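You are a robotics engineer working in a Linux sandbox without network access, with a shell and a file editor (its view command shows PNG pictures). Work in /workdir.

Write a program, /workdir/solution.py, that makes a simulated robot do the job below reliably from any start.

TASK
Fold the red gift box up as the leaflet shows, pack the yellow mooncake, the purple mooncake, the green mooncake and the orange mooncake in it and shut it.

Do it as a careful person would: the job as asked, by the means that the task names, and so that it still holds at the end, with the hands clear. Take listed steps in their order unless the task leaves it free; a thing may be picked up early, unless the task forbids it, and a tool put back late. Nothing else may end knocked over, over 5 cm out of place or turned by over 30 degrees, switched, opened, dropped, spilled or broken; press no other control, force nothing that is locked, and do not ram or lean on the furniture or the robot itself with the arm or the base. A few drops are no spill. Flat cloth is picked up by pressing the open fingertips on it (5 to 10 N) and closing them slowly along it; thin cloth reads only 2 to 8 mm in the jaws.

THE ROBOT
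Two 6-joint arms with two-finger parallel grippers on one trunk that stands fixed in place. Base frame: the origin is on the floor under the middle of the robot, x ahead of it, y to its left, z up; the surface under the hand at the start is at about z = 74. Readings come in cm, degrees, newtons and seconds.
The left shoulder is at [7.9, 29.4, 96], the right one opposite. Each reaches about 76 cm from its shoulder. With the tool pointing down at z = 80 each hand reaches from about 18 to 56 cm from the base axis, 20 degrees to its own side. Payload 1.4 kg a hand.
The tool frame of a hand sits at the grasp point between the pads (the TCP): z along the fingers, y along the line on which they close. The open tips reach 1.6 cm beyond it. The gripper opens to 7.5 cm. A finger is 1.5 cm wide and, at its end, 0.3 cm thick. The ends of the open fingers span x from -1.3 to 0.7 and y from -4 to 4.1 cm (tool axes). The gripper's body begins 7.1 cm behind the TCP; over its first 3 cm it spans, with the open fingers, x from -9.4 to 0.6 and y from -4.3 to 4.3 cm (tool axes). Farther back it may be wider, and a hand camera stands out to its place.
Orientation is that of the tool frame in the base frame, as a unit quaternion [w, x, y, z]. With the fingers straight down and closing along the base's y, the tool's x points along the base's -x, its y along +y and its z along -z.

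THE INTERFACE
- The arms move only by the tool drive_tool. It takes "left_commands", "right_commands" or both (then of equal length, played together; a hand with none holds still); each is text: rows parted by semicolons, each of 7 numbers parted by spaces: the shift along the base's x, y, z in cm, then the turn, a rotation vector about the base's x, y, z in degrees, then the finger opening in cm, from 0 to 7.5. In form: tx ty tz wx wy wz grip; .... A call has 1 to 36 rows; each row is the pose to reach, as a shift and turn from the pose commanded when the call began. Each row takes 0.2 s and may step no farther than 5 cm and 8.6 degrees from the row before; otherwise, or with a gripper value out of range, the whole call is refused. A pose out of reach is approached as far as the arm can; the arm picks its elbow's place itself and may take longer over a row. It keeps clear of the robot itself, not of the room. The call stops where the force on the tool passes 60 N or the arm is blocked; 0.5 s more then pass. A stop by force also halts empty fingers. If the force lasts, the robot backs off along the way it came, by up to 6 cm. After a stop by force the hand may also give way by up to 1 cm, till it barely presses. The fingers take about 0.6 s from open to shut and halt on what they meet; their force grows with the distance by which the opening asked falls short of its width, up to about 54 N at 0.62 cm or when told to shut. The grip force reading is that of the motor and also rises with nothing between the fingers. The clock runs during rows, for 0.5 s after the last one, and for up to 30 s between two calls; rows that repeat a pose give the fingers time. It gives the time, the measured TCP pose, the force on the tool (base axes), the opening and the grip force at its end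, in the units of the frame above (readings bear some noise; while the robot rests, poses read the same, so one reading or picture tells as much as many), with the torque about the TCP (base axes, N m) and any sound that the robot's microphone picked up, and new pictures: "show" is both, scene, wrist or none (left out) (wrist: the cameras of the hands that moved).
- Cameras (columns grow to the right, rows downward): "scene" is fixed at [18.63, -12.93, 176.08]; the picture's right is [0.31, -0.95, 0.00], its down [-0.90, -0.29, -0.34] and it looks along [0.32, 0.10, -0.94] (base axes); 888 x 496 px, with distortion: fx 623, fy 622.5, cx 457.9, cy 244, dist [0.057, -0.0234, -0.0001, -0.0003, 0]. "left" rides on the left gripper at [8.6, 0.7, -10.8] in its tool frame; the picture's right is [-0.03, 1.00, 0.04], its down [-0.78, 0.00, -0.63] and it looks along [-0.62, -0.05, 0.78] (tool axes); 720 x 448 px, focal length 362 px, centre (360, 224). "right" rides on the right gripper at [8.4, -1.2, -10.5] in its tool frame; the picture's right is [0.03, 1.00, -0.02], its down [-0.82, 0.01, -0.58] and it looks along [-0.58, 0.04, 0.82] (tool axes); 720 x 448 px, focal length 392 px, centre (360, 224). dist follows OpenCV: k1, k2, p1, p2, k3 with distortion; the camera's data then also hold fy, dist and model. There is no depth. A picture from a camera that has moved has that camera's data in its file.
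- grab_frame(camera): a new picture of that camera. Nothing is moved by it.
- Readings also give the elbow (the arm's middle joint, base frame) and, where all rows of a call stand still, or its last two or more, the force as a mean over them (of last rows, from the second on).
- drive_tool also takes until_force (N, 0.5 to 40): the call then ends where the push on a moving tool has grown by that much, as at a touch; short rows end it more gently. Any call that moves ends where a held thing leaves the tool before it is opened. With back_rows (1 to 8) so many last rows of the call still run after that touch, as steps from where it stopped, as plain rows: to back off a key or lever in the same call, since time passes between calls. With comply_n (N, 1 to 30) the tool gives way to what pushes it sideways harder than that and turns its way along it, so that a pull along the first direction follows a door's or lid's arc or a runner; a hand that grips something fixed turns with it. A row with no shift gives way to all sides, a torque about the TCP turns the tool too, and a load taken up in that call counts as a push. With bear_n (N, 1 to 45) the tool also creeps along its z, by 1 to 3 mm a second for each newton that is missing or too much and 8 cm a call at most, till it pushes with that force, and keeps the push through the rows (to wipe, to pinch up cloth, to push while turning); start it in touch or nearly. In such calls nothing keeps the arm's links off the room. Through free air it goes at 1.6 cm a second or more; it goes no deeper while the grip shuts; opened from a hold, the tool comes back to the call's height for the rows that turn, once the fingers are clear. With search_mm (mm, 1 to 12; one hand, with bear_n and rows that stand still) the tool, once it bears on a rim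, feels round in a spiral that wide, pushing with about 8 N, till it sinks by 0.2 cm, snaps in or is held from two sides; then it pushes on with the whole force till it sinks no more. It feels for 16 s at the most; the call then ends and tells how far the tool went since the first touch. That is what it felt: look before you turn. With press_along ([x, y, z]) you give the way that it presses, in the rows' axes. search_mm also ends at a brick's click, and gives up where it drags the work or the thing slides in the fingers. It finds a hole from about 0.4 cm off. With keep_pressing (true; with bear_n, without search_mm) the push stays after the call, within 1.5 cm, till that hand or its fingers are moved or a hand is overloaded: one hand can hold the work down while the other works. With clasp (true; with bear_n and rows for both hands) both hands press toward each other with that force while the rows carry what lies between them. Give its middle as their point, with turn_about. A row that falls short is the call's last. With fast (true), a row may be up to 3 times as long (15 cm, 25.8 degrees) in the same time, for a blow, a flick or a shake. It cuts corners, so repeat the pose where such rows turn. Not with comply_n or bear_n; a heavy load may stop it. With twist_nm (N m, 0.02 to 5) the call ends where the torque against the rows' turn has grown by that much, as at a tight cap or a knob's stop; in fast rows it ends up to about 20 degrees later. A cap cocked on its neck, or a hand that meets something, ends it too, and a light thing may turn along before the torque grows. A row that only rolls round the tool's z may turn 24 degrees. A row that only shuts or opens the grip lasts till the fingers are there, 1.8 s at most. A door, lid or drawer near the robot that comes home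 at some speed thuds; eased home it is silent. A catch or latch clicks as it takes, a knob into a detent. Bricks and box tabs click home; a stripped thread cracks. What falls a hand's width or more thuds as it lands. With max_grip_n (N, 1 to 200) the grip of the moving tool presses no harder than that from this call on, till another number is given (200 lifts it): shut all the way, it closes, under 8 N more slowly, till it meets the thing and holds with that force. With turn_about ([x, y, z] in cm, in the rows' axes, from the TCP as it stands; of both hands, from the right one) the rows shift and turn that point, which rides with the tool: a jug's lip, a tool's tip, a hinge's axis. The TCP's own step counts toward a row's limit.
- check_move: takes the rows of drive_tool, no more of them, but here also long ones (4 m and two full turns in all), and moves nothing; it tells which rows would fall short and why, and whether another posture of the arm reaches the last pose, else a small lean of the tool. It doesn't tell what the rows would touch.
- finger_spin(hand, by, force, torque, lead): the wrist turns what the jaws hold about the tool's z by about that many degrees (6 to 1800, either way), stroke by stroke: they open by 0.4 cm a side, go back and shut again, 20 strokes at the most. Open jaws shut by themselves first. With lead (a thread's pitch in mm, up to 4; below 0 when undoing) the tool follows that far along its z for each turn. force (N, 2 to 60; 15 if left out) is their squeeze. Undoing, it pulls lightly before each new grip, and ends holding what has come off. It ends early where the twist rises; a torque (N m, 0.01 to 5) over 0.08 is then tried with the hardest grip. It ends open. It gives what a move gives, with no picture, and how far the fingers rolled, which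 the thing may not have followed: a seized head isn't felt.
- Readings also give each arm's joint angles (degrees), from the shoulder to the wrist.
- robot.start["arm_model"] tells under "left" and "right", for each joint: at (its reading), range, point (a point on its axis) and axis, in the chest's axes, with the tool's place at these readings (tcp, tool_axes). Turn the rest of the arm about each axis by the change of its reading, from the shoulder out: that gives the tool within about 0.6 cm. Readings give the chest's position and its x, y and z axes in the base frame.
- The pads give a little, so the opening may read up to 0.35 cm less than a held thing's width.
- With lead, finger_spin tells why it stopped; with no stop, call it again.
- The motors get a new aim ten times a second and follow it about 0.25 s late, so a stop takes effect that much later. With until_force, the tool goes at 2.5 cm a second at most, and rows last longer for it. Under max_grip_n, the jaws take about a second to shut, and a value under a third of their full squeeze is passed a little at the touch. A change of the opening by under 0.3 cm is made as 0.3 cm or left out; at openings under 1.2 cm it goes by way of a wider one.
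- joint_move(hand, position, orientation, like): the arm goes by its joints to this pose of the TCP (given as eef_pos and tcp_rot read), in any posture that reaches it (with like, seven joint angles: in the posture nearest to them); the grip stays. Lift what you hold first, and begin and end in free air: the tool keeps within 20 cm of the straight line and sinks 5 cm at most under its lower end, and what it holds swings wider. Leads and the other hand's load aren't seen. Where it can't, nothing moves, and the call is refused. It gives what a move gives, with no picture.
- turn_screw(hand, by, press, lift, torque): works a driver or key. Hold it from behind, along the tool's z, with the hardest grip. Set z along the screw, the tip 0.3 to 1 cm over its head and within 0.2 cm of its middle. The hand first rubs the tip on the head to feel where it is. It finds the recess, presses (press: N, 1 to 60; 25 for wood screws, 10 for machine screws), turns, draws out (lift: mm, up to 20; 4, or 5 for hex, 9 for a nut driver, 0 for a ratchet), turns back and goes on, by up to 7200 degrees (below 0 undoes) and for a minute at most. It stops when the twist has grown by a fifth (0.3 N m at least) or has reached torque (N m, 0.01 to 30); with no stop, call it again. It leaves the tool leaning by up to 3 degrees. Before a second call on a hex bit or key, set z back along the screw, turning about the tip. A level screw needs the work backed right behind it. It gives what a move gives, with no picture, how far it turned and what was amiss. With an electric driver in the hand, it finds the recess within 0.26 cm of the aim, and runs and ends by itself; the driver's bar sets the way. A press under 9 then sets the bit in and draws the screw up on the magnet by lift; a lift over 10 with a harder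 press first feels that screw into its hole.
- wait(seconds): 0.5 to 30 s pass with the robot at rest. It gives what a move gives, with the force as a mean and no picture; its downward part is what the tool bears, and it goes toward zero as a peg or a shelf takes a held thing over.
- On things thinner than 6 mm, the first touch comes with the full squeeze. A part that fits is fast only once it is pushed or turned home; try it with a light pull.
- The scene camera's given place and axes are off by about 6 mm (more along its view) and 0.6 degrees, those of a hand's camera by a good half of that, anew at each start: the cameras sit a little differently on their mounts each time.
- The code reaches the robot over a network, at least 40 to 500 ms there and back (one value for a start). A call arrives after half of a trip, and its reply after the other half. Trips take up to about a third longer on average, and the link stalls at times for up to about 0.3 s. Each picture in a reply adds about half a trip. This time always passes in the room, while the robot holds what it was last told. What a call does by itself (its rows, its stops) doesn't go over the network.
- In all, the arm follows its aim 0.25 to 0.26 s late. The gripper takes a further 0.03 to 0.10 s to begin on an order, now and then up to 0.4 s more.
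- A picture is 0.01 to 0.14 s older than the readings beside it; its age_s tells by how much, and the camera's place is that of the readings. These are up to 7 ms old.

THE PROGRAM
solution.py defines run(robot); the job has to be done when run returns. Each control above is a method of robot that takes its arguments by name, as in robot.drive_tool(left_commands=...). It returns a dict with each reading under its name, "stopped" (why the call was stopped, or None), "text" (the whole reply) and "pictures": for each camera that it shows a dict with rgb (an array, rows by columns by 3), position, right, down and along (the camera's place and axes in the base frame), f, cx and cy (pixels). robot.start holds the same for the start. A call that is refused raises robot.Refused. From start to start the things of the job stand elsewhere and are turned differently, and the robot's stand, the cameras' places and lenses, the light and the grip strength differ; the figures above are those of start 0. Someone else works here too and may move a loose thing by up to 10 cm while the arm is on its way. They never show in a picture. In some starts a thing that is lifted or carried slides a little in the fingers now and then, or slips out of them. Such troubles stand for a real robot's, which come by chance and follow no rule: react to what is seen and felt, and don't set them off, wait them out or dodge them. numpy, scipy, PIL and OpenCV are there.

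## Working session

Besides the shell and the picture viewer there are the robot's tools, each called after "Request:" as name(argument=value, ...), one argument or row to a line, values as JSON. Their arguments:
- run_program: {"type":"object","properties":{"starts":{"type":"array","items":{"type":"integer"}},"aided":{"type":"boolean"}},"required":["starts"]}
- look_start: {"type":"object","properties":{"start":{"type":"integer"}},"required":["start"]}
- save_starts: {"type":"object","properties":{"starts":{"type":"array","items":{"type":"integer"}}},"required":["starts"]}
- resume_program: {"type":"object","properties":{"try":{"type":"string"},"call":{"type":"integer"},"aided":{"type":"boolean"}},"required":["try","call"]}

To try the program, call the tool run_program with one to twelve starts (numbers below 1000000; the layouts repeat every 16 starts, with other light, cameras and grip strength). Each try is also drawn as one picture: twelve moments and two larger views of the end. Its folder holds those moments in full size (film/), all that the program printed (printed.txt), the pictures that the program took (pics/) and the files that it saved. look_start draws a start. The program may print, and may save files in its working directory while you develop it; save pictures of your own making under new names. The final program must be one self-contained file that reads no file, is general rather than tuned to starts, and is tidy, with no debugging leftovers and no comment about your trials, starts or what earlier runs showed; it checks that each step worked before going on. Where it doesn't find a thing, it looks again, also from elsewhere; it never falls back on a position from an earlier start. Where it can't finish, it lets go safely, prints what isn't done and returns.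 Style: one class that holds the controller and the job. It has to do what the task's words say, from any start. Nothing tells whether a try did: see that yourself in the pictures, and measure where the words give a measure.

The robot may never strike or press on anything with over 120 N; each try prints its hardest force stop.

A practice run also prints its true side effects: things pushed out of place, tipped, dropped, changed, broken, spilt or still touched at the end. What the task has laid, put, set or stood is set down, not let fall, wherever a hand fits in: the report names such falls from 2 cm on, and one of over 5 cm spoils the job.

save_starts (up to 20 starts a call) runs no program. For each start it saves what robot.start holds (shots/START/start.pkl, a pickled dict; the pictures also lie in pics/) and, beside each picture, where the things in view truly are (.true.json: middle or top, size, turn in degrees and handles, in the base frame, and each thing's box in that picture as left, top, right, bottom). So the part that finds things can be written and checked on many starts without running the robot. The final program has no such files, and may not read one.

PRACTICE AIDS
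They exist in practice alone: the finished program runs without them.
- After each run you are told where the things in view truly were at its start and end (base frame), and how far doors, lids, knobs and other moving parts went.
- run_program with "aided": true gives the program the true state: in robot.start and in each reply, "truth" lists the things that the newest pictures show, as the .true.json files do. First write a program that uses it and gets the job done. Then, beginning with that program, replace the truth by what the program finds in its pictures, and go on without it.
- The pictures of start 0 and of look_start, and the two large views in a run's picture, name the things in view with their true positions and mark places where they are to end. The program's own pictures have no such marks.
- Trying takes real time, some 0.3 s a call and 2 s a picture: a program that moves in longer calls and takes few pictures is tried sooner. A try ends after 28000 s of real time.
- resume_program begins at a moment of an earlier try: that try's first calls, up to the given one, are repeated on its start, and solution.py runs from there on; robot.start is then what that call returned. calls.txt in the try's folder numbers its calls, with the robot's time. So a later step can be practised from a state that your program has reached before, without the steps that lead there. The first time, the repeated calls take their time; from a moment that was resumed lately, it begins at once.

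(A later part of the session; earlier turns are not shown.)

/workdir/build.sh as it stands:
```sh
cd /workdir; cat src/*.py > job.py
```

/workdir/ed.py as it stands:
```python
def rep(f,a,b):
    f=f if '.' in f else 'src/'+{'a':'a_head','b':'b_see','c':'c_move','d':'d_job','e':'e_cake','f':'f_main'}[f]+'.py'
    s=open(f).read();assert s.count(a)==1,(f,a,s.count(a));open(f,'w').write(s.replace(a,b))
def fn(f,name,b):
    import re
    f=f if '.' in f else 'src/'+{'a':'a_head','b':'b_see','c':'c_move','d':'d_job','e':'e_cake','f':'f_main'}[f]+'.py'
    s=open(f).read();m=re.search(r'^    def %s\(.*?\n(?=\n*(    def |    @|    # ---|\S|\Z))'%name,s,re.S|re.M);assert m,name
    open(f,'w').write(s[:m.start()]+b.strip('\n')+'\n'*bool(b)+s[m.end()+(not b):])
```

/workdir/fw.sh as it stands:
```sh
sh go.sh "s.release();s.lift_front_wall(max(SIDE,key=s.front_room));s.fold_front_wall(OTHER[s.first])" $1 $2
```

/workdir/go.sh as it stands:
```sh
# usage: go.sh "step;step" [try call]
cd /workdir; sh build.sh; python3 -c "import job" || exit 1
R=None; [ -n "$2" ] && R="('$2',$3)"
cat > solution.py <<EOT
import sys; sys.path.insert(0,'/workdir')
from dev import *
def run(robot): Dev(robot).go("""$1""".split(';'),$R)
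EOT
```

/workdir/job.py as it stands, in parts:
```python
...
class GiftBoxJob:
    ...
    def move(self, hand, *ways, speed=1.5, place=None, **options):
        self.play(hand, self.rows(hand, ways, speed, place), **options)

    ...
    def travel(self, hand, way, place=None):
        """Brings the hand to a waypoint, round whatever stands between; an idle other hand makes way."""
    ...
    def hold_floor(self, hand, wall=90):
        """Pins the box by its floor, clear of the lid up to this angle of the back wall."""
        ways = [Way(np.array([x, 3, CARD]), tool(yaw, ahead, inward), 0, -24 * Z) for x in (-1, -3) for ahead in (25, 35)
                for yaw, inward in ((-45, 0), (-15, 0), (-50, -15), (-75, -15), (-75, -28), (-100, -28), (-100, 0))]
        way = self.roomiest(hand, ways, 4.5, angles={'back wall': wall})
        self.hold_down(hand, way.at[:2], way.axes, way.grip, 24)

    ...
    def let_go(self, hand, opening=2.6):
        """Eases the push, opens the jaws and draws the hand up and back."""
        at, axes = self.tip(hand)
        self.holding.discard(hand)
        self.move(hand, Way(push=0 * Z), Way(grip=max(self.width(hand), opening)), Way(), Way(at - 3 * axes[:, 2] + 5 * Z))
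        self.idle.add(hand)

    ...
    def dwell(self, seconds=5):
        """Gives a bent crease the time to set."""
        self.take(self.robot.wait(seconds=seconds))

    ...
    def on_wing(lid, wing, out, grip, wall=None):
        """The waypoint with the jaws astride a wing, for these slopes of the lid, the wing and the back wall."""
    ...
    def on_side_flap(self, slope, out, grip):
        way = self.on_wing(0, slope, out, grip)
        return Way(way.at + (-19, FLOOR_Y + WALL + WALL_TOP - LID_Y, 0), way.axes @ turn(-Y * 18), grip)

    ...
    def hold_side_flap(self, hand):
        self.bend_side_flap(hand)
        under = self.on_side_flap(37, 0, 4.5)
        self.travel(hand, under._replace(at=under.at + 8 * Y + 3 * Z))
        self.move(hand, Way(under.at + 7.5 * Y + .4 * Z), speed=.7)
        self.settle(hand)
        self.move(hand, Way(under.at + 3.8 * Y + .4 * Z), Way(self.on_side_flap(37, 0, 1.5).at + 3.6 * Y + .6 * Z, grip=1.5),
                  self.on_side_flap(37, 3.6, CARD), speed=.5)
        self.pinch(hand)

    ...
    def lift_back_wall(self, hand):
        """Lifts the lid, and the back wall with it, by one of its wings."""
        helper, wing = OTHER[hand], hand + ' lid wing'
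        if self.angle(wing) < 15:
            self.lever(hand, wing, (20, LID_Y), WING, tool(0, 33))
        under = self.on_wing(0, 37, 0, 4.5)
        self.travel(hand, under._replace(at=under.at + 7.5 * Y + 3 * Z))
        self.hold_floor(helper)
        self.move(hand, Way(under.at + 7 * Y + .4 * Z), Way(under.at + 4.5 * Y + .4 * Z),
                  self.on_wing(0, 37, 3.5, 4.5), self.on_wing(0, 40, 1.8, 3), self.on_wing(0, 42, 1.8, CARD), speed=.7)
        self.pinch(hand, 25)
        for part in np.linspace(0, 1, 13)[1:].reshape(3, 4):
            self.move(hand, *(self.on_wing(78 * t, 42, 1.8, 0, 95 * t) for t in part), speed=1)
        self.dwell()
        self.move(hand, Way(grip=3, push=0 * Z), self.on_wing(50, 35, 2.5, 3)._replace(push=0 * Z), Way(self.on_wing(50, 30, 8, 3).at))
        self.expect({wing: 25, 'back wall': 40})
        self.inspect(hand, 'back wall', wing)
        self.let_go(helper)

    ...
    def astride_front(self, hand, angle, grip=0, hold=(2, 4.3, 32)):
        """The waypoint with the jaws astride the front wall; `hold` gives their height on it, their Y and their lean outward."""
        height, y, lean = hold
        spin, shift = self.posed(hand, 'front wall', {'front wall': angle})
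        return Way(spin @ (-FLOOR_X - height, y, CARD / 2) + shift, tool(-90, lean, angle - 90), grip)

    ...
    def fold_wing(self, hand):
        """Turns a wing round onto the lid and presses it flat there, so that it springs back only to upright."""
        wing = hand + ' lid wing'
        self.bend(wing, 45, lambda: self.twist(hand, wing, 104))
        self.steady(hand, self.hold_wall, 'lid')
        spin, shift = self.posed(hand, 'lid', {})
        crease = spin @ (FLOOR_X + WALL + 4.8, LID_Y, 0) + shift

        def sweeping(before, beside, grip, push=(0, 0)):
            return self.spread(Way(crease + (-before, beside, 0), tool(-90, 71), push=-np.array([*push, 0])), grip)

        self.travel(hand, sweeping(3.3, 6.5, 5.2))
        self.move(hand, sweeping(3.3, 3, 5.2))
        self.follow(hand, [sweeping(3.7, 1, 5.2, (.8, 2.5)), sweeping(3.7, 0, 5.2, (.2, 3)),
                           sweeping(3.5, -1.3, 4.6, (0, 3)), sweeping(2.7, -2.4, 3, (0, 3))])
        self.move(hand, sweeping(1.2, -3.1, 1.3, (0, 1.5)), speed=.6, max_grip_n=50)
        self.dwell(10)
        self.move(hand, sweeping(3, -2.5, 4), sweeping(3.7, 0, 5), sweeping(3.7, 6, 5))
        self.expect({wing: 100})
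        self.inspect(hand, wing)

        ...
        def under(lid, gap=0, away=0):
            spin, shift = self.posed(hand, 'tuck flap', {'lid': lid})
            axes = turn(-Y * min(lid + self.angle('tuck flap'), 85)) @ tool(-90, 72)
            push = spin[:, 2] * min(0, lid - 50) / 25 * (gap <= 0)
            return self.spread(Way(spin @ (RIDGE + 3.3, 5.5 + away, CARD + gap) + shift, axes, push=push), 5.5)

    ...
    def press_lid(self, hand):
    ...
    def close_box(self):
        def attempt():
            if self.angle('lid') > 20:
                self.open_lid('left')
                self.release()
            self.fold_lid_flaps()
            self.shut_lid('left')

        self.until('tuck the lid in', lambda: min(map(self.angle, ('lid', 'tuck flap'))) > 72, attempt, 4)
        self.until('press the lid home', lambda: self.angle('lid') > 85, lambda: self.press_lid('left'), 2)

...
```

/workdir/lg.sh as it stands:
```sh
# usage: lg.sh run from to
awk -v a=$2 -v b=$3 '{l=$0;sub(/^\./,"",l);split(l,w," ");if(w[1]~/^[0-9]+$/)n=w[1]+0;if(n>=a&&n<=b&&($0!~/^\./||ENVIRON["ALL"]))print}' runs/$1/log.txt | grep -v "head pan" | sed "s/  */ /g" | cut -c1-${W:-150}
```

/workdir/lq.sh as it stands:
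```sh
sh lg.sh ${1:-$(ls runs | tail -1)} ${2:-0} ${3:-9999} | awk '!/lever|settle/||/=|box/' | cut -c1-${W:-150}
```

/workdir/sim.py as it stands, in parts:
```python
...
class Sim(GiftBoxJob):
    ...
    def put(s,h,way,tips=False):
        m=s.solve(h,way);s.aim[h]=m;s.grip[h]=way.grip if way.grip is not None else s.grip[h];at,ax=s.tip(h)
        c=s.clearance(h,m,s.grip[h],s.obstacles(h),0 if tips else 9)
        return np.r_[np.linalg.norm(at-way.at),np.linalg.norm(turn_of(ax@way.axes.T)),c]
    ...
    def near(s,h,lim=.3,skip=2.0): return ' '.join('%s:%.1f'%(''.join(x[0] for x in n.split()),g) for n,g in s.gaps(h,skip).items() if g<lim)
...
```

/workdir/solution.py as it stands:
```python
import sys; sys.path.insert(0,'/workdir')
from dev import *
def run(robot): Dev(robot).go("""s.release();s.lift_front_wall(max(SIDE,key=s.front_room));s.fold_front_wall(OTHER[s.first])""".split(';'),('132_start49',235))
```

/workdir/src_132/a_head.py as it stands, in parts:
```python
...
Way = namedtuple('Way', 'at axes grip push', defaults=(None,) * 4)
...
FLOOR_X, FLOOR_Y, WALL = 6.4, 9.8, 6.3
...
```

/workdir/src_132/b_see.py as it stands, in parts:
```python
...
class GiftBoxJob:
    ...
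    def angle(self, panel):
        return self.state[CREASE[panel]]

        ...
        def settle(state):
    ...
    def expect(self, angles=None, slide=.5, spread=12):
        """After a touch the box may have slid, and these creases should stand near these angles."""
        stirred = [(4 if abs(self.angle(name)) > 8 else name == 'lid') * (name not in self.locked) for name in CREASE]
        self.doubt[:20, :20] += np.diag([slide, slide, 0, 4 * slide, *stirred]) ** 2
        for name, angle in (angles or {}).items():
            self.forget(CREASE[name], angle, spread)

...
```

View /workdir/runs/135_start49/film.png

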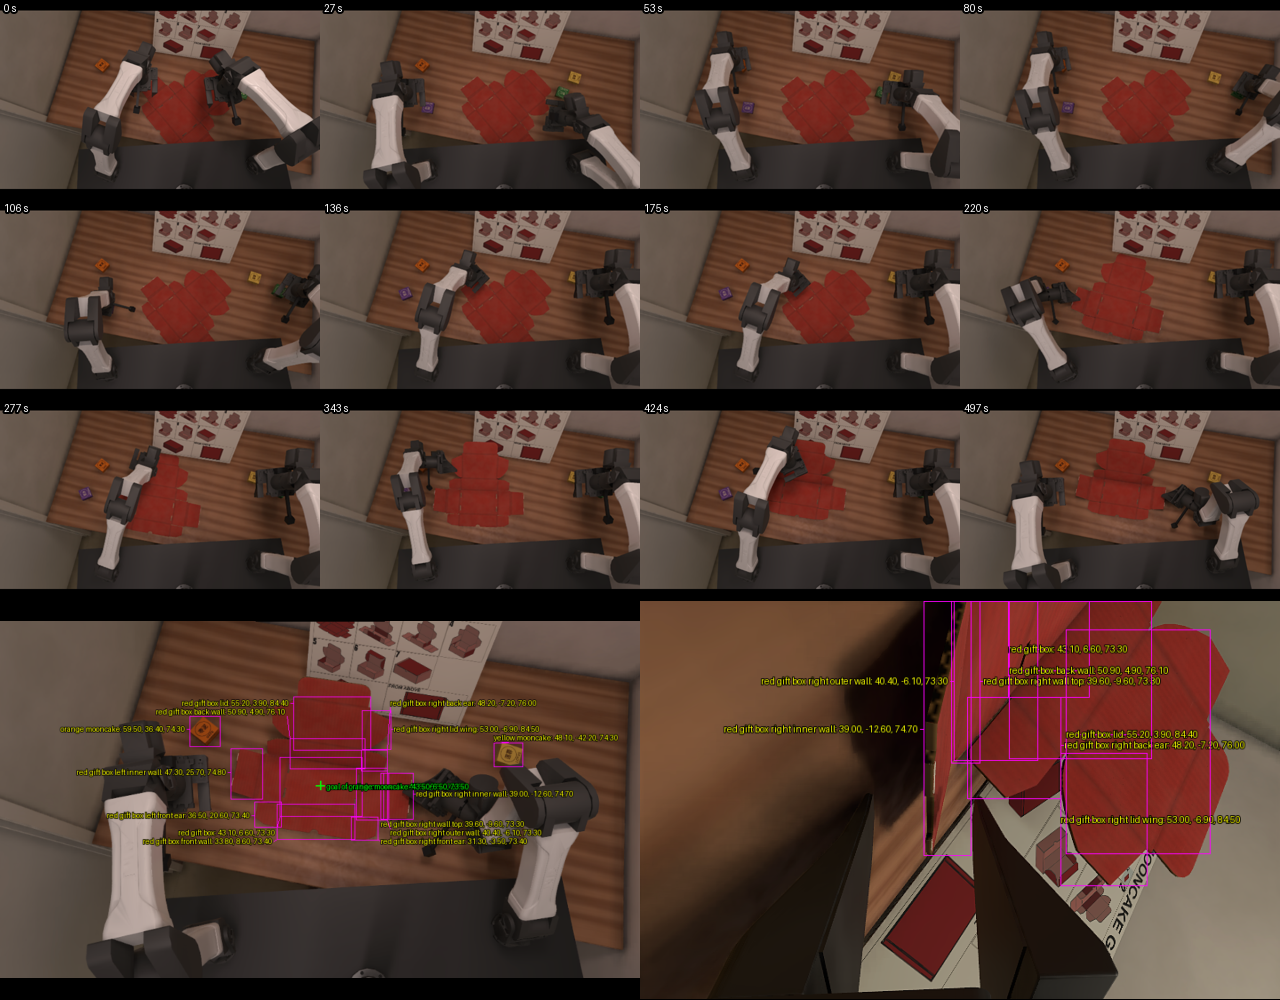

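```bash
cd /workdir && cat sim.py | head -70; cat t23.py | head -30; cat runs/1[0-3]*/joints.txt | awk '$7<-158{print $2,$3,int($4),int($5),int($6),int($7),int($8),int($9)}' | sort -k6,6n | uniq | head -20; grep -n "^273\|^ *273" runs/135_start49/calls.txt | cut -c1-900
```

```text
from job import *
import traceback,tr
np.set_printoptions(suppress=True,linewidth=220,precision=1)
def fm(v): return ','.join('%.1f'%x for x in v)
class R: pass
class Sim(GiftBoxJob):
    def __init__(s,place=(44,0,74,0),**ang):
        r=R();r.start=tr.start(0);s.aim=None;r.Refused=KeyError
        super().__init__(r);s.state[:4]=place;s.leaflet=np.array([80,0,74,0.]);s.warn=[];s.set(**ang)
        for h in SIDE: s.aim[h]=s.solve(h,Way((33,34,97),tool(0,15)),WORLD)
    def set(s,**ang):
        for n,i in CREASE.items():
            a=''.join(x[0] for x in n.split()) if n!='lid' else 'lid'
            if a in ang: s.state[i]=ang[a]
            if n[:4] in('left','righ') and a[1:] in ang: s.state[i]=ang[a[1:]]
    def motors(s,h): return s.aim[h] if s.aim else super().motors(h)
    def width(s,h): return s.grip[h]
    def put(s,h,way,tips=False):
        m=s.solve(h,way);s.aim[h]=m;s.grip[h]=way.grip if way.grip is not None else s.grip[h];at,ax=s.tip(h)
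        c=s.clearance(h,m,s.grip[h],s.obstacles(h),0 if tips else 9)
        return np.r_[np.linalg.norm(at-way.at),np.linalg.norm(turn_of(ax@way.axes.T)),c]
    def gaps(s,h,skip=2.0):
        "gap of the hand (without the last cm of the fingers) to each panel"
        b=s.body(h);tip,ax=true_links(s.state,h,s.aim[h])[3];b=b[(b[:,:3]-tip)@ax[:,2]<-skip]
        T,S=panel_frames(s.state);o={}
        for i,n in enumerate(NAMES):
            l=(b[:,:3]-S[i])@T[i];out=np.maximum((BOUNDS[i,:,:2]@l[:,:2].T-BOUNDS[i,:,2:]).max(0),0)
            o[n]=(np.hypot(out,l[:,2]-.15)-.15-b[:,3]).min()
        return o
    def near(s,h,lim=.3,skip=2.0): return ' '.join('%s:%.1f'%(''.join(x[0] for x in n.split()),g) for n,g in s.gaps(h,skip).items() if g<lim)
    def solve(s,h,way,place=None):
        m=super().solve(h,way,place);at,ax=s.tip(h,m,place)
        s.miss=np.maximum(getattr(s,'miss',0),[np.linalg.norm(at-way.at),np.linalg.norm(turn_of(ax@way.axes.T))]);return m
    def play(s,h,rows,**k):
        who='>'.join(f.name for f in traceback.extract_stack() if f.name not in('play','move','<module>','<lambda>','attempt'))
        ob=s.obstacles(h);c=np.min([s.clearance(h,m,g,ob,0 if who.endswith('travel') else 9) for m,g,_ in rows[::2]+rows[-1:]],0)
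        w=' '.join('%s:%.1f'%(n,v) for n,v in zip(('arm','card','table','trunk','leaf'),c) if v<(.3 if n!='card' or who.endswith('travel') else -9))
        o=OTHER[h];ob_=s.body(o,s.aim[o]+s.give(o,s.aim[o],s.push[o]),s.grip[o])
        g=min((cdist(b[:,:3],ob_[:,:3])-b[:,3:]-ob_[:,3]).min() for b in (s.body(h,m+s.give(h,m,p),g) for m,g,p in rows[::2]+rows[-1:]))
        if g<3: w+=' cmd:%.1f'%(g-3)
        if s.miss[0]>.3 or s.miss[1]>5: w+=' miss %.1fcm %.0fdeg'%tuple(s.miss)
        if getattr(s,'watch',None) and not who.endswith('travel'):
            o={}
            for r in rows:
                s.aim[h],s.grip[h]=r[:2]
                for n,g in s.gaps(h).items(): o[n]=min(g,o.get(n,9))
            w+=''.join(' %s:%.1f'%(''.join(x[0] for x in n.split()),g) for n,g in o.items() if g<1.2 and re.search(s.watch,n))
        if w: s.warn.append('%s %s %s'%(who,h[0],w))
        s.miss=np.zeros(2);s.aim[h],s.grip[h],s.push[h]=rows[-1]
    def room(s,*a,**k):
        m=getattr(s,'miss',np.zeros(2));r=super().room(*a,**k);s.miss=m;return r
    def bench(s,*a):
        r=super().bench(*a);s.miss=np.zeros(2);s.__dict__.setdefault('B',[]).append(r[[0,1,3]].astype(int).tolist());return r
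    def settle(s,h): pass
    def view(s,*a): pass
    def observe(s,*a,**k): s.doubt=np.diag(np.minimum(np.diag(s.doubt),1));return .9
    def dwell(s,*a): s.clicks=1
    def refind(s): pass
    def pinch(s,h,*a): s.squeeze(h,50)
import os;os.environ['OMP_NUM_THREADS']=os.environ['OPENBLAS_NUM_THREADS']='1'
from sim import *
import sys,pickle
from multiprocessing import Pool
def summary(s):
    o={}
    for w in s.warn:
        p=w.split()[0].split('>');k=[x for x in p if x not in('travel','follow','steer','squeeze','until','bend','steady','hold_down','latch','let_go','slide_box')][-1]+':'+w.split()[1]
        for n,v in re.findall(r'(trunk|leaf|cmd):(\S+)',w):
            if float(v)<(-.6 if n=='arm' else 0): o[k,n]=min(o.get((k,n),9),float(v))
        m=re.search(r'miss (\S+)cm (\d+)',w)
        if m and (int(m[2])>7 if p[-1]!='travel' else int(m[2])>25): o[k,'deg']=max(o.get((k,'deg'),0),int(m[2]))
    return ' | '.join('%s %s%s'%(*k,v) for k,v in o.items())
def one(p):
    s=Sim((p[0],p[1],74,p[2]),bw=58,llw=25);s.leaflet[0]=110;s.slide_box=lambda *a:0
    try: s.push_front_wall('left');s.fold_ears();s.fold_side_walls();s.fold_lid_flaps();s.close_box()
    except Unfinished as e: return str(p)+' EXC '+str(e)
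    return str(p)+' '+summary(s)
if __name__=='__main__':
    for l in Pool(2).map(one,[(44,0,0),(41,0,0),(38,0,0),(47,0,0),(44,6,0),(44,12,0),(44,0,10),(44,0,-10),(41,0,-10),(41,6,-10),(41,-6,-10),(41,-6,-18),(41,6,10),(41,6,18),(41,12,0),(41,12,10)],1): print(l[:420])
lift_back_wall left -1 26 70 -176 -30 6
lift_back_wall left -1 26 71 -176 -29 6
lift_back_wall left -12 25 71 -176 9 9
lift_back_wall left -22 33 54 -176 -44 4
lift_back_wall left -22 34 53 -176 -44 4
lift_back_wall left -22 34 54 -176 -43 4
lift_back_wall left -23 25 67 -176 -31 6
lift_back_wall left -23 25 67 -176 -32 6
lift_back_wall left -3 23 75 -176 -4 6
lift_back_wall left -36 18 74 -176 14 11
lift_back_wall left -36 18 74 -176 15 11
lift_back_wall left -4 33 57 -176 -40 4
lift_back_wall left -5 23 74 -176 -2 7
lift_back_wall left -9 28 66 -176 -37 3
lift_back_wall left 10 22 78 -176 -50 -1
lift_back_wall left 10 39 53 -176 -72 7
lift_back_wall left 11 22 78 -176 -51 -1
lift_back_wall left 11 23 77 -176 -51 -1
lift_back_wall left 14 25 69 -176 -46 5
lift_back_wall left 15 23 71 -176 -43 4
273:273 497.4 s drive_tool
```

```bash
cd /workdir && grep -n "self.cleared\|self.packed\b.*=" src/b_see.py src/a_head.py | head -3; sed -n '/def __init__/,/def /p' src/*.py | head -40; cat > e1.py <<'EOF'
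from ed import *
rep('d',"""        under = self.on_side_flap(37, 0, 4.5)
        self.travel(hand, under._replace(at=under.at + 8 * Y + 3 * Z))
        self.move(hand, Way(under.at + 7.5 * Y + .4 * Z), speed=.7)
        self.settle(hand)
        self.move(hand, Way(under.at + 3.8 * Y + .4 * Z), Way(self.on_side_flap(37, 0, 1.5).at + 3.6 * Y + .6 * Z, grip=1.5),
""","""        under, lift = self.on_side_flap(37, 0, 4.5), min(1.1, self.angle(hand + ' inner wall') / 21)
        self.travel(hand, under._replace(at=under.at + (0, 8, 3)))
        self.move(hand, Way(under.at + (0, 7.5, lift)), speed=.7)
        self.settle(hand)
        self.move(hand, Way(under.at + (0, 3.8, lift)), Way(self.on_side_flap(37, 0, 1.5).at + (0, 3.6, lift + .2), grip=1.5),
""")
rep('d',"""        under = self.on_wing(0, 37, 0, 4.5)
        self.travel(hand, under._replace(at=under.at + 7.5 * Y + 3 * Z))
        self.hold_floor(helper)
        self.move(hand, Way(under.at + 7 * Y + .4 * Z), Way(under.at + 4.5 * Y + .4 * Z),
""","""        under, lift = self.on_wing(0, 37, 0, 4.5), np.clip(self.angle(wing) / 33, .4, .8)
        self.travel(hand, under._replace(at=under.at + (0, 7.5, 3)))
        self.hold_floor(helper)
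        self.move(hand, Way(under.at + (0, 7, lift)), Way(under.at + (0, 4.5, lift)),
""")
rep('d',"""        self.dwell(10)
        self.let_go(hand)
        self.expect({'lid': 90""","""        self.dwell(10)
        self.lid_home = self.tip(hand)[0][2] < WALL + .6
        self.let_go(hand)
        self.expect({'lid': 90""")
rep('f',"lambda: self.angle('lid') > 85, lambda: self.press_lid('left'), 2)","lambda: self.lid_home, lambda: self.press_lid('left'), 2)")
EOF
python3 e1.py; grep -h "lift_back" runs/132_*/log.txt | awk '$1!~/^\./' | grep -v "w0.2" | head -24 | cut -c1-110
```

```text
src/b_see.py:35:        self.cleared = set()
src/b_see.py:36:        self.packed = set()
    def __init__(self, robot):
        self.robot = robot
        self.reading = robot.start
        self.state = np.zeros(len(FIRST_SPREAD))
        self.state[2] = TABLE
        self.doubt = np.diag(FIRST_SPREAD ** 2)
        self.commanded = {hand: self.read_tcp(hand) for hand in SIDE}
        self.aim = {hand: self.motors(hand) for hand in SIDE}
        self.grip = dict.fromkeys(SIDE, 7.5)
        self.push = {hand: np.zeros(3) for hand in SIDE}
        self.contact = {hand: np.zeros(3) for hand in SIDE}     # where the hand bears its downward push
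        self.drag = {hand: np.zeros(6) for hand in SIDE}
        self.trim = {hand: np.zeros(6) for hand in SIDE}
        self.adrift = set()
        self.idle = set(SIDE)
        self.holding = set()
        self.red_level = {}
        self.red_hue = {}
        self.leaflet = None
        self.table_front = None
        self.cake_size = 5.5
        self.sizes_seen = []
        self.cakes = {}
        self.cleared = set()
        self.packed = set()
        self.carried = {}
        self.first = 'left'
        self.clicks = 0
        self.locked = set()

    # ------------------------------------------------------------------------ readings

    def take(self, reading):
 164 lift_back l 19.2,10.2,1.4 e -0.0,0.1,0.1 w1.5   llw=33
 166 lift_back l 17.5,10.1,6.9 e 0.3,-0.1,-0.4 w0.3   bw=23 lid=4
 167 lift_back l 12.5,10.0,11.7 e 0.1,-0.2,0.2 w0.3   bw=56 lid=-2
 168 lift_back l 6.0,10.0,13.2 e -0.1,-0.2,0.1 w0.3   LIM4 bw=88 lid=-7
 170 lift_back l 10.8,15.1,13.6 e 0.2,0.1,0.3 w3.0   LIM4 bw=42 llw=28
 178 lift_back r 19.2,10.3,1.3 e -0.0,0.2,-0.1 w1.5   rlw=32
 184 lift_back r 10.9,15.1,13.6 e 0.2,0.1,0.3 w3.0   LIM4 bw=38 rlw=28
 195 lift_back l 19.2,10.0,1.6 e 0.0,-0.1,0.2 w2.3   llw=34
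 201 lift_back l 10.7,15.0,13.6 e 0.0,-0.0,0.3 w3.0   LIM4 bw=38 llw=32 lid=0
 140 lift_back l 19.3,10.0,1.3 e 0.1,-0.1,-0.0 w1.6   LIM3 llw=35
 146 lift_back l 10.9,15.0,13.4 e 0.2,0.0,0.1 w3.0   LIM4 bw=41 llw=27
 221 lift_back l 19.4,10.1,1.5 e 0.2,0.0,0.1 w2.5   llw=31
 224 lift_back l 12.3,10.5,11.1 e -0.1,0.3,-0.5 w0.3   box(40.2 -1.6 74.6 28 t0) bw=57 lid=-4
 225 lift_back l 6.0,10.8,12.4 e -0.1,0.6,-0.6 w0.3   LIM4 box(39.8 -1.5 74.6 30 t0) bw=83
 227 lift_back l 10.5,15.1,12.9 e -0.1,0.1,-0.4 w3.0   LIM4 bw=39 llw=25
 185 lift_back l 19.0,10.2,1.5 e -0.2,0.1,0.1 w2.1   llw=30
 189 lift_back l 6.0,10.2,12.8 e -0.1,-0.0,-0.2 w0.3   LIM4 bw=86 lid=-6
 191 lift_back l 10.7,15.2,13.6 e 0.0,0.2,0.3 w3.0   LIM4 bw=41 llw=28
 205 lift_back r 18.9,10.2,1.3 e -0.3,0.1,-0.1 w1.9   rlw=32
 211 lift_back r 10.7,15.0,13.4 e -0.0,0.0,0.1 w3.0   LIM4 bw=42 rlw=31
 181 lift_back r 19.1,10.2,1.3 e -0.1,0.1,-0.1 w1.1   rlw=33
 187 lift_back r 10.8,15.1,13.6 e 0.1,0.1,0.3 w3.0   LIM4 bw=40 rlw=25
 184 lift_back l 19.8,10.8,1.3 e 0.6,0.8,-0.1 w1.2   LIM3 llw=26
 188 lift_back l 6.3,10.3,13.7 e 0.2,0.1,0.7 w0.3   LIM4 bw=85 lid=-4
```

```bash
cd /workdir && python3 -c "
from ed import *
rep('b','''        self.locked = set()
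''','''        self.locked = set()
        self.lid_home = False
''')" && sh fw.sh 132_start49 235
```

```text
(no output)
```

Request:
resume_program(
  try="132_start49",
  call=235,
  aided=true,
)

```text
start 49: the program ran to its end; ended at 581 s after 75 calls; force stops 0; side effects: none; picture: runs/136_start49/film.png
truly, at the start (base frame, cm): red gift box middle [30.5, -1.2, 73.3], turned -144.0 degrees; yellow mooncake middle [48.1, -42.2, 74.3], turned -24.0 degrees; red gift box inside top [30.7, -1.5, 73.5], turned -144.0 degrees; purple mooncake middle [36.5, 33.5, 74.3], turned 79.0 degrees; green mooncake middle [40.3, -34.8, 74.3], turned 64.0 degrees; orange mooncake middle [59.5, 36.4, 74.3], turned -41.0 degrees; red gift box left front ear middle [34.9, 13.7, 73.3], turned to -0.0 degrees (shut 90.0, open 0.0); red gift box left outer wall middle [41.0, 6.5, 73.3], turned to 0.0 degrees (shut 90.0, open 0.0); red gift box left wall top middle [43.8, 8.6, 73.3], turned to 0.0 degrees (shut 90.0, open 0.0); red gift box left inner wall middle [46.6, 10.6, 73.3], turned to 0.0 degrees (shut 90.0, open 0.0); red gift box right back ear middle [26.1, -16.1, 73.3], turned to 0.0 degrees (shut 90.0, open 0.0); red gift box front wall middle [24.9, 6.5, 73.3], turned to 0.0 degrees (shut 90.0, open 0.0); red gift box right lid wing middle [32.9, -23.1, 73.3], turned to 0.0 degrees (shut 90.0, open 0.0); red gift box back wall middle [36.2, -8.9, 73.3], turned to -0.0 degrees (shut 90.0, open 0.0); red gift box right outer wall middle [20.0, -8.9, 73.3], turned to 0.0 degrees (shut 90.0, open 0.0); red gift box lid middle [41.7, -16.5, 73.3], turned to -0.0 degrees (shut 90.0, open 0.0)
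truly, at the end (base frame, cm): red gift box middle [41.8, 5.9, 73.3], turned -93.0 degrees; yellow mooncake middle [48.1, -42.2, 74.3], turned -24.0 degrees; red gift box inside top [42.2, 5.9, 73.5], turned -93.0 degrees; purple mooncake middle [44.5, 44.8, 74.3], turned 21.0 degrees; green mooncake middle [40.3, -53.5, 74.3], turned -34.0 degrees; orange mooncake middle [59.5, 36.4, 74.3], turned -41.0 degrees; red gift box right front ear middle [34.4, -6.1, 76.3], turned to -1.2 degrees (shut 90.0, open 0.0); red gift box left front ear middle [35.5, 18.6, 76.3], turned to -1.2 degrees (shut 90.0, open 0.0); red gift box front wall middle [35.0, 6.2, 76.4], turned to 81.9 degrees (shut 90.0, open 0.0); red gift box right outer wall middle [41.2, -7.1, 73.4], turned to 0.7 degrees (shut 90.0, open 0.0); red gift box right wall top middle [41.1, -10.5, 73.4], turned to -1.6 degrees (shut 90.0, open 0.0); red gift box left outer wall middle [42.4, 18.9, 73.3], turned to 0.1 degrees (shut 90.0, open 0.0); red gift box left inner wall middle [42.7, 25.5, 74.8], turned to 26.8 degrees (shut 90.0, open 0.0); red gift box right inner wall middle [40.9, -13.8, 74.3], turned to 18.3 degrees (shut 90.0, open 0.0); red gift box left wall top middle [42.6, 22.4, 73.4], turned to 1.0 degrees (shut 90.0, open 0.0); red gift box left back ear middle [50.8, 17.9, 75.6], turned to 0.9 degrees (shut 90.0, open 0.0)
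truly, parts that move: red gift box left front ear turns from 90 (shut) to 0 (open) degrees: -0 at the start, -6.1 to 0.3 on the way, -1.2 at the end; red gift box left outer wall turns from 90 (shut) to 0 (open) degrees: 0 at the start, 0 to 1.6 on the way, 0.1 at the end; red gift box left wall top turns from 90 (shut) to 0 (open) degrees: 0 at the start, 0 to 1.1 on the way, 1 at the end; red gift box left inner wall turns from 90 (shut) to 0 (open) degrees: 0 at the start, 0 to 26.9 on the way, 26.8 at the end; red gift box right back ear turns from 90 (shut) to 0 (open) degrees: 0 at the start, 0 to 0.2 on the way, 0.1 at the end; red gift box front wall turns from 90 (shut) to 0 (open) degrees: 0 at the start, -1.6 to 139.1 on the way, 81.9 at the end; red gift box right lid wing turns from 90 (shut) to 0 (open) degrees: 0 at the start, -1.9 to 0.1 on the way, -1.5 at the end; red gift box back wall turns from 90 (shut) to 0 (open) degrees: -0 at the start, -0 to 61.4 on the way, 46.7 at the end
```

```bash
cd /workdir && sh lq.sh | tail -50
```

```text
== s.release() from call 235 t 424.0
== s.lift_front_wall(max(SIDE,key=s.front_room)) from call 235 t 424.0
-- fold the right inner wall 235 
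 258 lever r -0.1,18.1,2.5 e -0.4,-0.9,-0.3 w6.3 riw=46 rwt=6
 260 lever r -0.2,19.5,1.5 e -0.5,-0.3,-0.1 w6.3 riw=28 rwt=0
 261 lever r 0.3,19.7,2.2 e 0.0,-0.1,0.5 w7.3 riw=24
 265 OBS rs 0.94 0.0,-0.3,0.1,-0.6 bw=61 llw=18 liw=25 riw=26 0.4s
 267 hold_side r 0.5,22.9,3.1 e 0.3,-0.1,0.2 w4.5 
 269 hold_side r 0.8,19.4,2.6 e 0.6,-0.2,0.3 w1.5 
 270 squeeze r 0.8,19.4,2.6 e 0.6,-0.3,0.3 w0.2 riw=32 rwt=5
 273 OBS ls 0.93 -0.2,-0.3,0.1,-0.5 bw=60 llw=17 liw=26 rwt=-0(4) riw=35(32) 0.2s
 275 lift_fron l -11.2,4.4,2.6 e -0.4,0.1,-0.2 w7.4 
 280 lift_fron r 2.3,19.4,4.7 e 1.2,-0.4,0.9 w0.2 box(43.8 6.8 75.1 -12 t13) riw=29 row=2
 281 lift_fron l -8.6,4.5,2.0 e -0.9,0.2,-0.7 w5.0 box(43.3 6.7 75.0 -12 t14)
 282 lift_fron r 1.6,19.6,4.4 e 0.5,-0.2,0.6 w3.5 box(43.2 6.7 74.6 -12 t11) riw=25 rwt=1
 283 squeeze l -7.2,4.4,3.5 e 0.5,0.1,0.7 w0.2 box(44.0 6.4 74.4 -12 t9) bw=55 fw=32
 284 leave_fla r -0.8,24.0,7.8 e 0.2,-0.0,0.1 w3.0 
 286 lift_fron l -4.8,4.2,4.3 e 2.7,-0.1,2.5 w0.2 box(45.9 5.5 74.7 -13 t12) fw=34
 287 swing l -3.4,4.4,2.4 e 2.3,0.1,0.4 w0.2 box(45.6 5.7 73.4 -14 t0) fw=103
 289 swing l -7.7,4.4,2.0 e -0.4,0.1,0.1 w0.2 box(43.0 6.6 73.3 -12 t0) fw=62
 290 leave_fla l -9.6,7.4,6.5 e 0.1,-0.1,0.1 w3.0 fw=60
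 293 OBS ls 0.91 -0.2,-0.1,0.1,-0.3 fw=60 bw=54 llw=17 liw=27 riw=26 0.4s
== s.fold_front_wall(OTHER[s.first]) from call 293 t 542.3
 295 fold_fron r -8.1,6.9,3.5 e 0.1,-0.4,0.3 w4.5 
 300 squeeze r -8.1,7.3,3.2 e 0.1,0.0,-0.0 w0.2 
 301 slide_box r -8.1,7.3,3.2 e 0.1,0.0,-0.0 w0.2 
 302 slide_box r -7.3,8.9,3.5 e 0.3,0.2,0.2 w0.2 box(42.5 6.2 73.5 -4 t1)
 303 slide_box r -8.0,7.5,3.5 e 0.1,0.2,0.2 w0.2 
 304 swing r -2.7,7.1,2.5 e 0.8,-0.2,0.1 w0.2 box(43.7 6.8 73.5 -2 t1) bw=43 lfe=-4 fw=139 riw=15 rwt=-2 rfe=-5
 306 swing r -7.4,7.7,3.6 e -0.6,0.4,-0.1 w0.2 box(41.8 5.9 73.3 -3 t0) bw=47 lfe=-1 fw=84 riw=18 rfe=-1
 307 leave_fla r -7.3,11.8,7.6 e 0.1,-0.1,0.1 w3.0 fw=82
 310 OBS rs 0.90 0.1,-0.2,0.1,-0.0 fw=82 bw=45 llw=17 liw=28 riw=20? 0.4s
END 310 t580 box(41.8 5.9 73.3 -3 t0) yel(48.1 -42.2 74.3 -24 t0) pur(44.5 44.8 74.3 21 t0) gre(40.3 -53.5 74.3 -34 t0) ora(59.5 36.4 74.3 -41 t0) llw
```

```bash
cd /workdir && sed -n '/def play/,/def [a-oq-z]/p' dev.py | cut -c1-260 | head -40; grep -E "^28[0-9] " runs/136_start49/joints.txt | cut -c1-170
```

```text
    def play(s,hand,rws,**k):
        rows={hand:rws}
        who=[f.name for f in traceback.extract_stack() if f.name not in('play','move','<lambda>')][-1];info=[]
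        for h,R in rows.items():
            ob=s.obstacles(h);c=np.min([s.clearance(h,m,g,ob,0 if who=='travel' else 9) for m,g,_ in R[::2]+R[-1:]],0);M=np.array([m for m,_,_ in R])
            lim=''.join(str(i+1) for i in np.flatnonzero(((M<=LOWEST+.01)|(M>=HIGHEST-.01)).any(0)))
            info.append(' '.join('%s:%.1f'%(n,v) for n,v in zip(('arm','card','table','trunk','leaf'),c) if v<(.5 if n!='card' or who=='travel' else -9))+(' LIM'+lim if lim else ''))
        try: super().play(hand,rws,**k)
        finally:
            for h,i in zip(rows,info):
                open('joints.txt','a').write(' '.join(map(str,[s.n,who,h,*s.aim[h].round(2),*s.motors(h).round(2),*s.drag[h].round(2),*s.push[h].round(1)]))+'\n')
                p=s.tip(h)[0];e=p-s.tip(h,s.aim[h])[0];t=s.tru(s.n);dull=who in('travel','let_up','hold_down') and not i and not t and np.abs(e).max()<1.3
                s.log('%s%3d %s'%('.' if dull else ' ',s.n,who[:9]),h[0],fm(p),'e',fm(e),'w%.1f'%s.width(h)+(' g%.1f'%s.reading[h+'_gripper_force'] if who=='pick' else ''),'F%.1f'%np.linalg.norm(s.push[h]) if who=='follow' else '',i,t)
    def view(s,*a):
280 lift_front_wall right 7.23 32.03 54.22 -128.62 31.92 -54.6 7.5 31.5 53.9 -131.2 31.1 -55.2 -1.0 -1.0 -1.0 1.0 1.0 -1.0 0.0 0.0 0.0
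281 lift_front_wall left -25.24 30.07 70.77 -148.61 -21.33 -76.85 -25.1 30.1 71.4 -147.0 -21.6 -77.7 -1.0 1.0 1.0 -1.0 1.0 -1.0 0.0 0.0 0.0
282 lift_front_wall right 7.23 32.03 54.22 -128.62 31.92 -54.6 7.2 31.5 53.7 -128.6 32.2 -55.3 -1.0 -1.0 -1.0 1.0 1.0 -1.0 0.0 0.0 0.0
283 squeeze left -25.24 30.07 70.77 -148.61 -21.33 -76.85 -25.2 30.5 71.6 -152.2 -20.8 -78.3 -1.0 1.0 1.0 -1.0 1.0 -1.0 0.0 0.0 0.0
284 leave_flap right -0.08 17.5 60.67 -116.59 36.58 -47.71 -0.1 17.4 60.8 -117.4 36.6 -47.6 -1.0 -1.0 1.0 1.0 1.0 1.0 0.0 0.0 0.0
285 travel right -8.16 -5.11 17.83 -28.28 1.71 7.56 -7.8 -5.6 17.5 -29.4 1.8 6.5 -1.0 -1.0 -1.0 1.0 -1.0 1.0 0.0 0.0 0.0
286 lift_front_wall left -24.02 25.94 64.01 -129.08 -23.58 -76.42 -23.6 24.6 63.2 -133.5 -23.2 -78.1 1.0 -1.0 -1.0 1.0 -1.0 0.08 0.0 0.0 0.0
287 swing left -19.08 52.15 -6.79 -28.3 -32.72 -79.88 -19.0 51.0 -7.4 -31.7 -31.8 -81.0 1.0 1.0 -1.0 1.0 -1.0 -1.0 0.0 0.0 -2.7
289 swing left -23.1 23.32 57.43 -113.03 -25.24 -76.4 -23.0 22.5 57.9 -112.2 -25.4 -76.2 -1.0 -0.43 1.0 -1.0 1.0 1.0 0.0 0.0 0.0
```

```bash
cd /workdir && cat > t48.py <<'EOF'
from sim import *
import itertools
for most,h,y,lean in itertools.product((133,138,143),(3.6,),(7.3,8.3),(50,56,62)):
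    out=[]
    for bw in (42,48,54,60):
        s=Sim((42,0,74,3),bw=bw,fw=most,iw=25)
        r=s.put('left',s.astride_front('left',most,0,(h,y,lean)))
        out.append(s.near('left',.2,3.9))
    print(most,h,y,lean,r[[0,1,4,5]],' | '.join(out))
EOF
python3 t48.py | cut -c1-220
```

```text
133 3.6 7.3 50 [ 0.   0.   1.3 10. ] liw:-1.0 | llw:-0.7 liw:-1.0 | llw:-1.5 liw:-1.0 | llw:-1.4 liw:-1.0
133 3.6 7.3 56 [ 0.   0.   0.1 10.3] lfe:0.0 liw:-0.9 | lfe:0.0 liw:-0.9 | lfe:0.0 liw:-0.9 | lfe:0.0 llw:0.1 liw:-0.9
133 3.6 7.3 62 [ 0.   0.  -1.1 10.6] lfe:-0.1 liw:-0.5 | lfe:-0.1 liw:-0.5 | lfe:-0.1 liw:-0.5 | lfe:-0.1 liw:-0.5
133 3.6 8.3 50 [ 0.   0.   1.3 10. ] liw:-0.1 | llw:0.1 liw:-0.1 | llw:-0.3 liw:-0.1 | llw:-0.3 liw:-0.1
133 3.6 8.3 56 [ 0.   0.   0.1 10.3] lfe:0.1 liw:-0.0 | lfe:0.1 liw:-0.0 | lfe:0.1 liw:-0.0 | lfe:0.1 liw:-0.0
133 3.6 8.3 62 [ 0.   0.  -1.1 10.5] lfe:-0.1 liw:-0.2 | lfe:-0.1 liw:-0.2 | lfe:-0.1 liw:-0.2 | lfe:-0.1 liw:-0.2
138 3.6 7.3 50 [0.  0.  0.9 9.1] llw:-1.0 liw:-1.2 | llw:-1.4 liw:-1.2 | llw:-1.1 liw:-1.2 | llw:-0.8 liw:-1.2
138 3.6 7.3 56 [ 0.   0.  -0.2  9.5] lfe:0.0 liw:-0.8 | lfe:0.0 liw:-0.8 | lfe:0.0 liw:-0.8 | lfe:0.0 liw:-0.8
138 3.6 7.3 62 [ 0.   0.  -1.3  9.9] lfe:-0.1 liw:-0.3 | lfe:-0.1 liw:-0.3 | lfe:-0.1 liw:-0.3 | lfe:-0.1 liw:-0.3
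138 3.6 8.3 50 [0.  0.  0.9 9.1] llw:-0.0 liw:-0.2 | llw:-0.2 liw:-0.2 | llw:0.0 liw:-0.2 | liw:-0.2
138 3.6 8.3 56 [ 0.   0.  -0.2  9.4] lfe:0.1 liw:-0.0 | lfe:0.1 liw:-0.0 | lfe:0.1 liw:-0.0 | lfe:0.1 liw:-0.0
138 3.6 8.3 62 [ 0.   0.  -1.3  9.8] lfe:-0.1 liw:-0.6 | lfe:-0.1 liw:-0.6 | lfe:-0.1 liw:-0.6 | lfe:-0.1 liw:-0.6
143 3.6 7.3 50 [0.  0.  0.5 8. ] llw:-1.0 liw:-1.2 | llw:-0.5 liw:-1.2 | llw:-0.3 liw:-1.2 | llw:-0.2 liw:-1.2
143 3.6 7.3 56 [ 0.   0.  -0.5  8.6] lfe:0.0 liw:-0.9 | lfe:0.0 liw:-0.9 | lfe:0.0 liw:-0.9 | lfe:0.0 liw:-0.9
143 3.6 7.3 62 [ 0.   0.  -1.5  9. ] lfe:-0.1 liw:-0.6 | lfe:-0.1 liw:-0.6 | lfe:-0.1 liw:-0.6 | lfe:-0.1 liw:-0.6
143 3.6 8.3 50 [0.  0.  0.5 8. ] llw:0.1 liw:-0.2 | liw:-0.2 | liw:-0.2 | liw:-0.2
143 3.6 8.3 56 [ 0.   0.  -0.5  8.5] lfe:0.1 liw:-0.1 | lfe:0.1 liw:-0.1 | lfe:0.1 liw:-0.1 | lfe:0.1 liw:-0.1
143 3.6 8.3 62 [ 0.   0.  -1.5  8.9] lfe:-0.1 liw:-0.8 | lfe:-0.1 liw:-0.8 | lfe:-0.1 liw:-0.8 | lfe:-0.1 liw:-0.8
```

```bash
cd /workdir && python3 -c "
from ed import *
rep('d','(3.6, 7.3, 50)','(3.6, 8.1, 52)')
rep('d','start, 143, hold','start, 141, hold')" && cp -r src src_137 && sh go.sh "$(python3 -c 'import dev;print(dev.ALL)');s.clear_hands()"
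```

```text
(no output)
```

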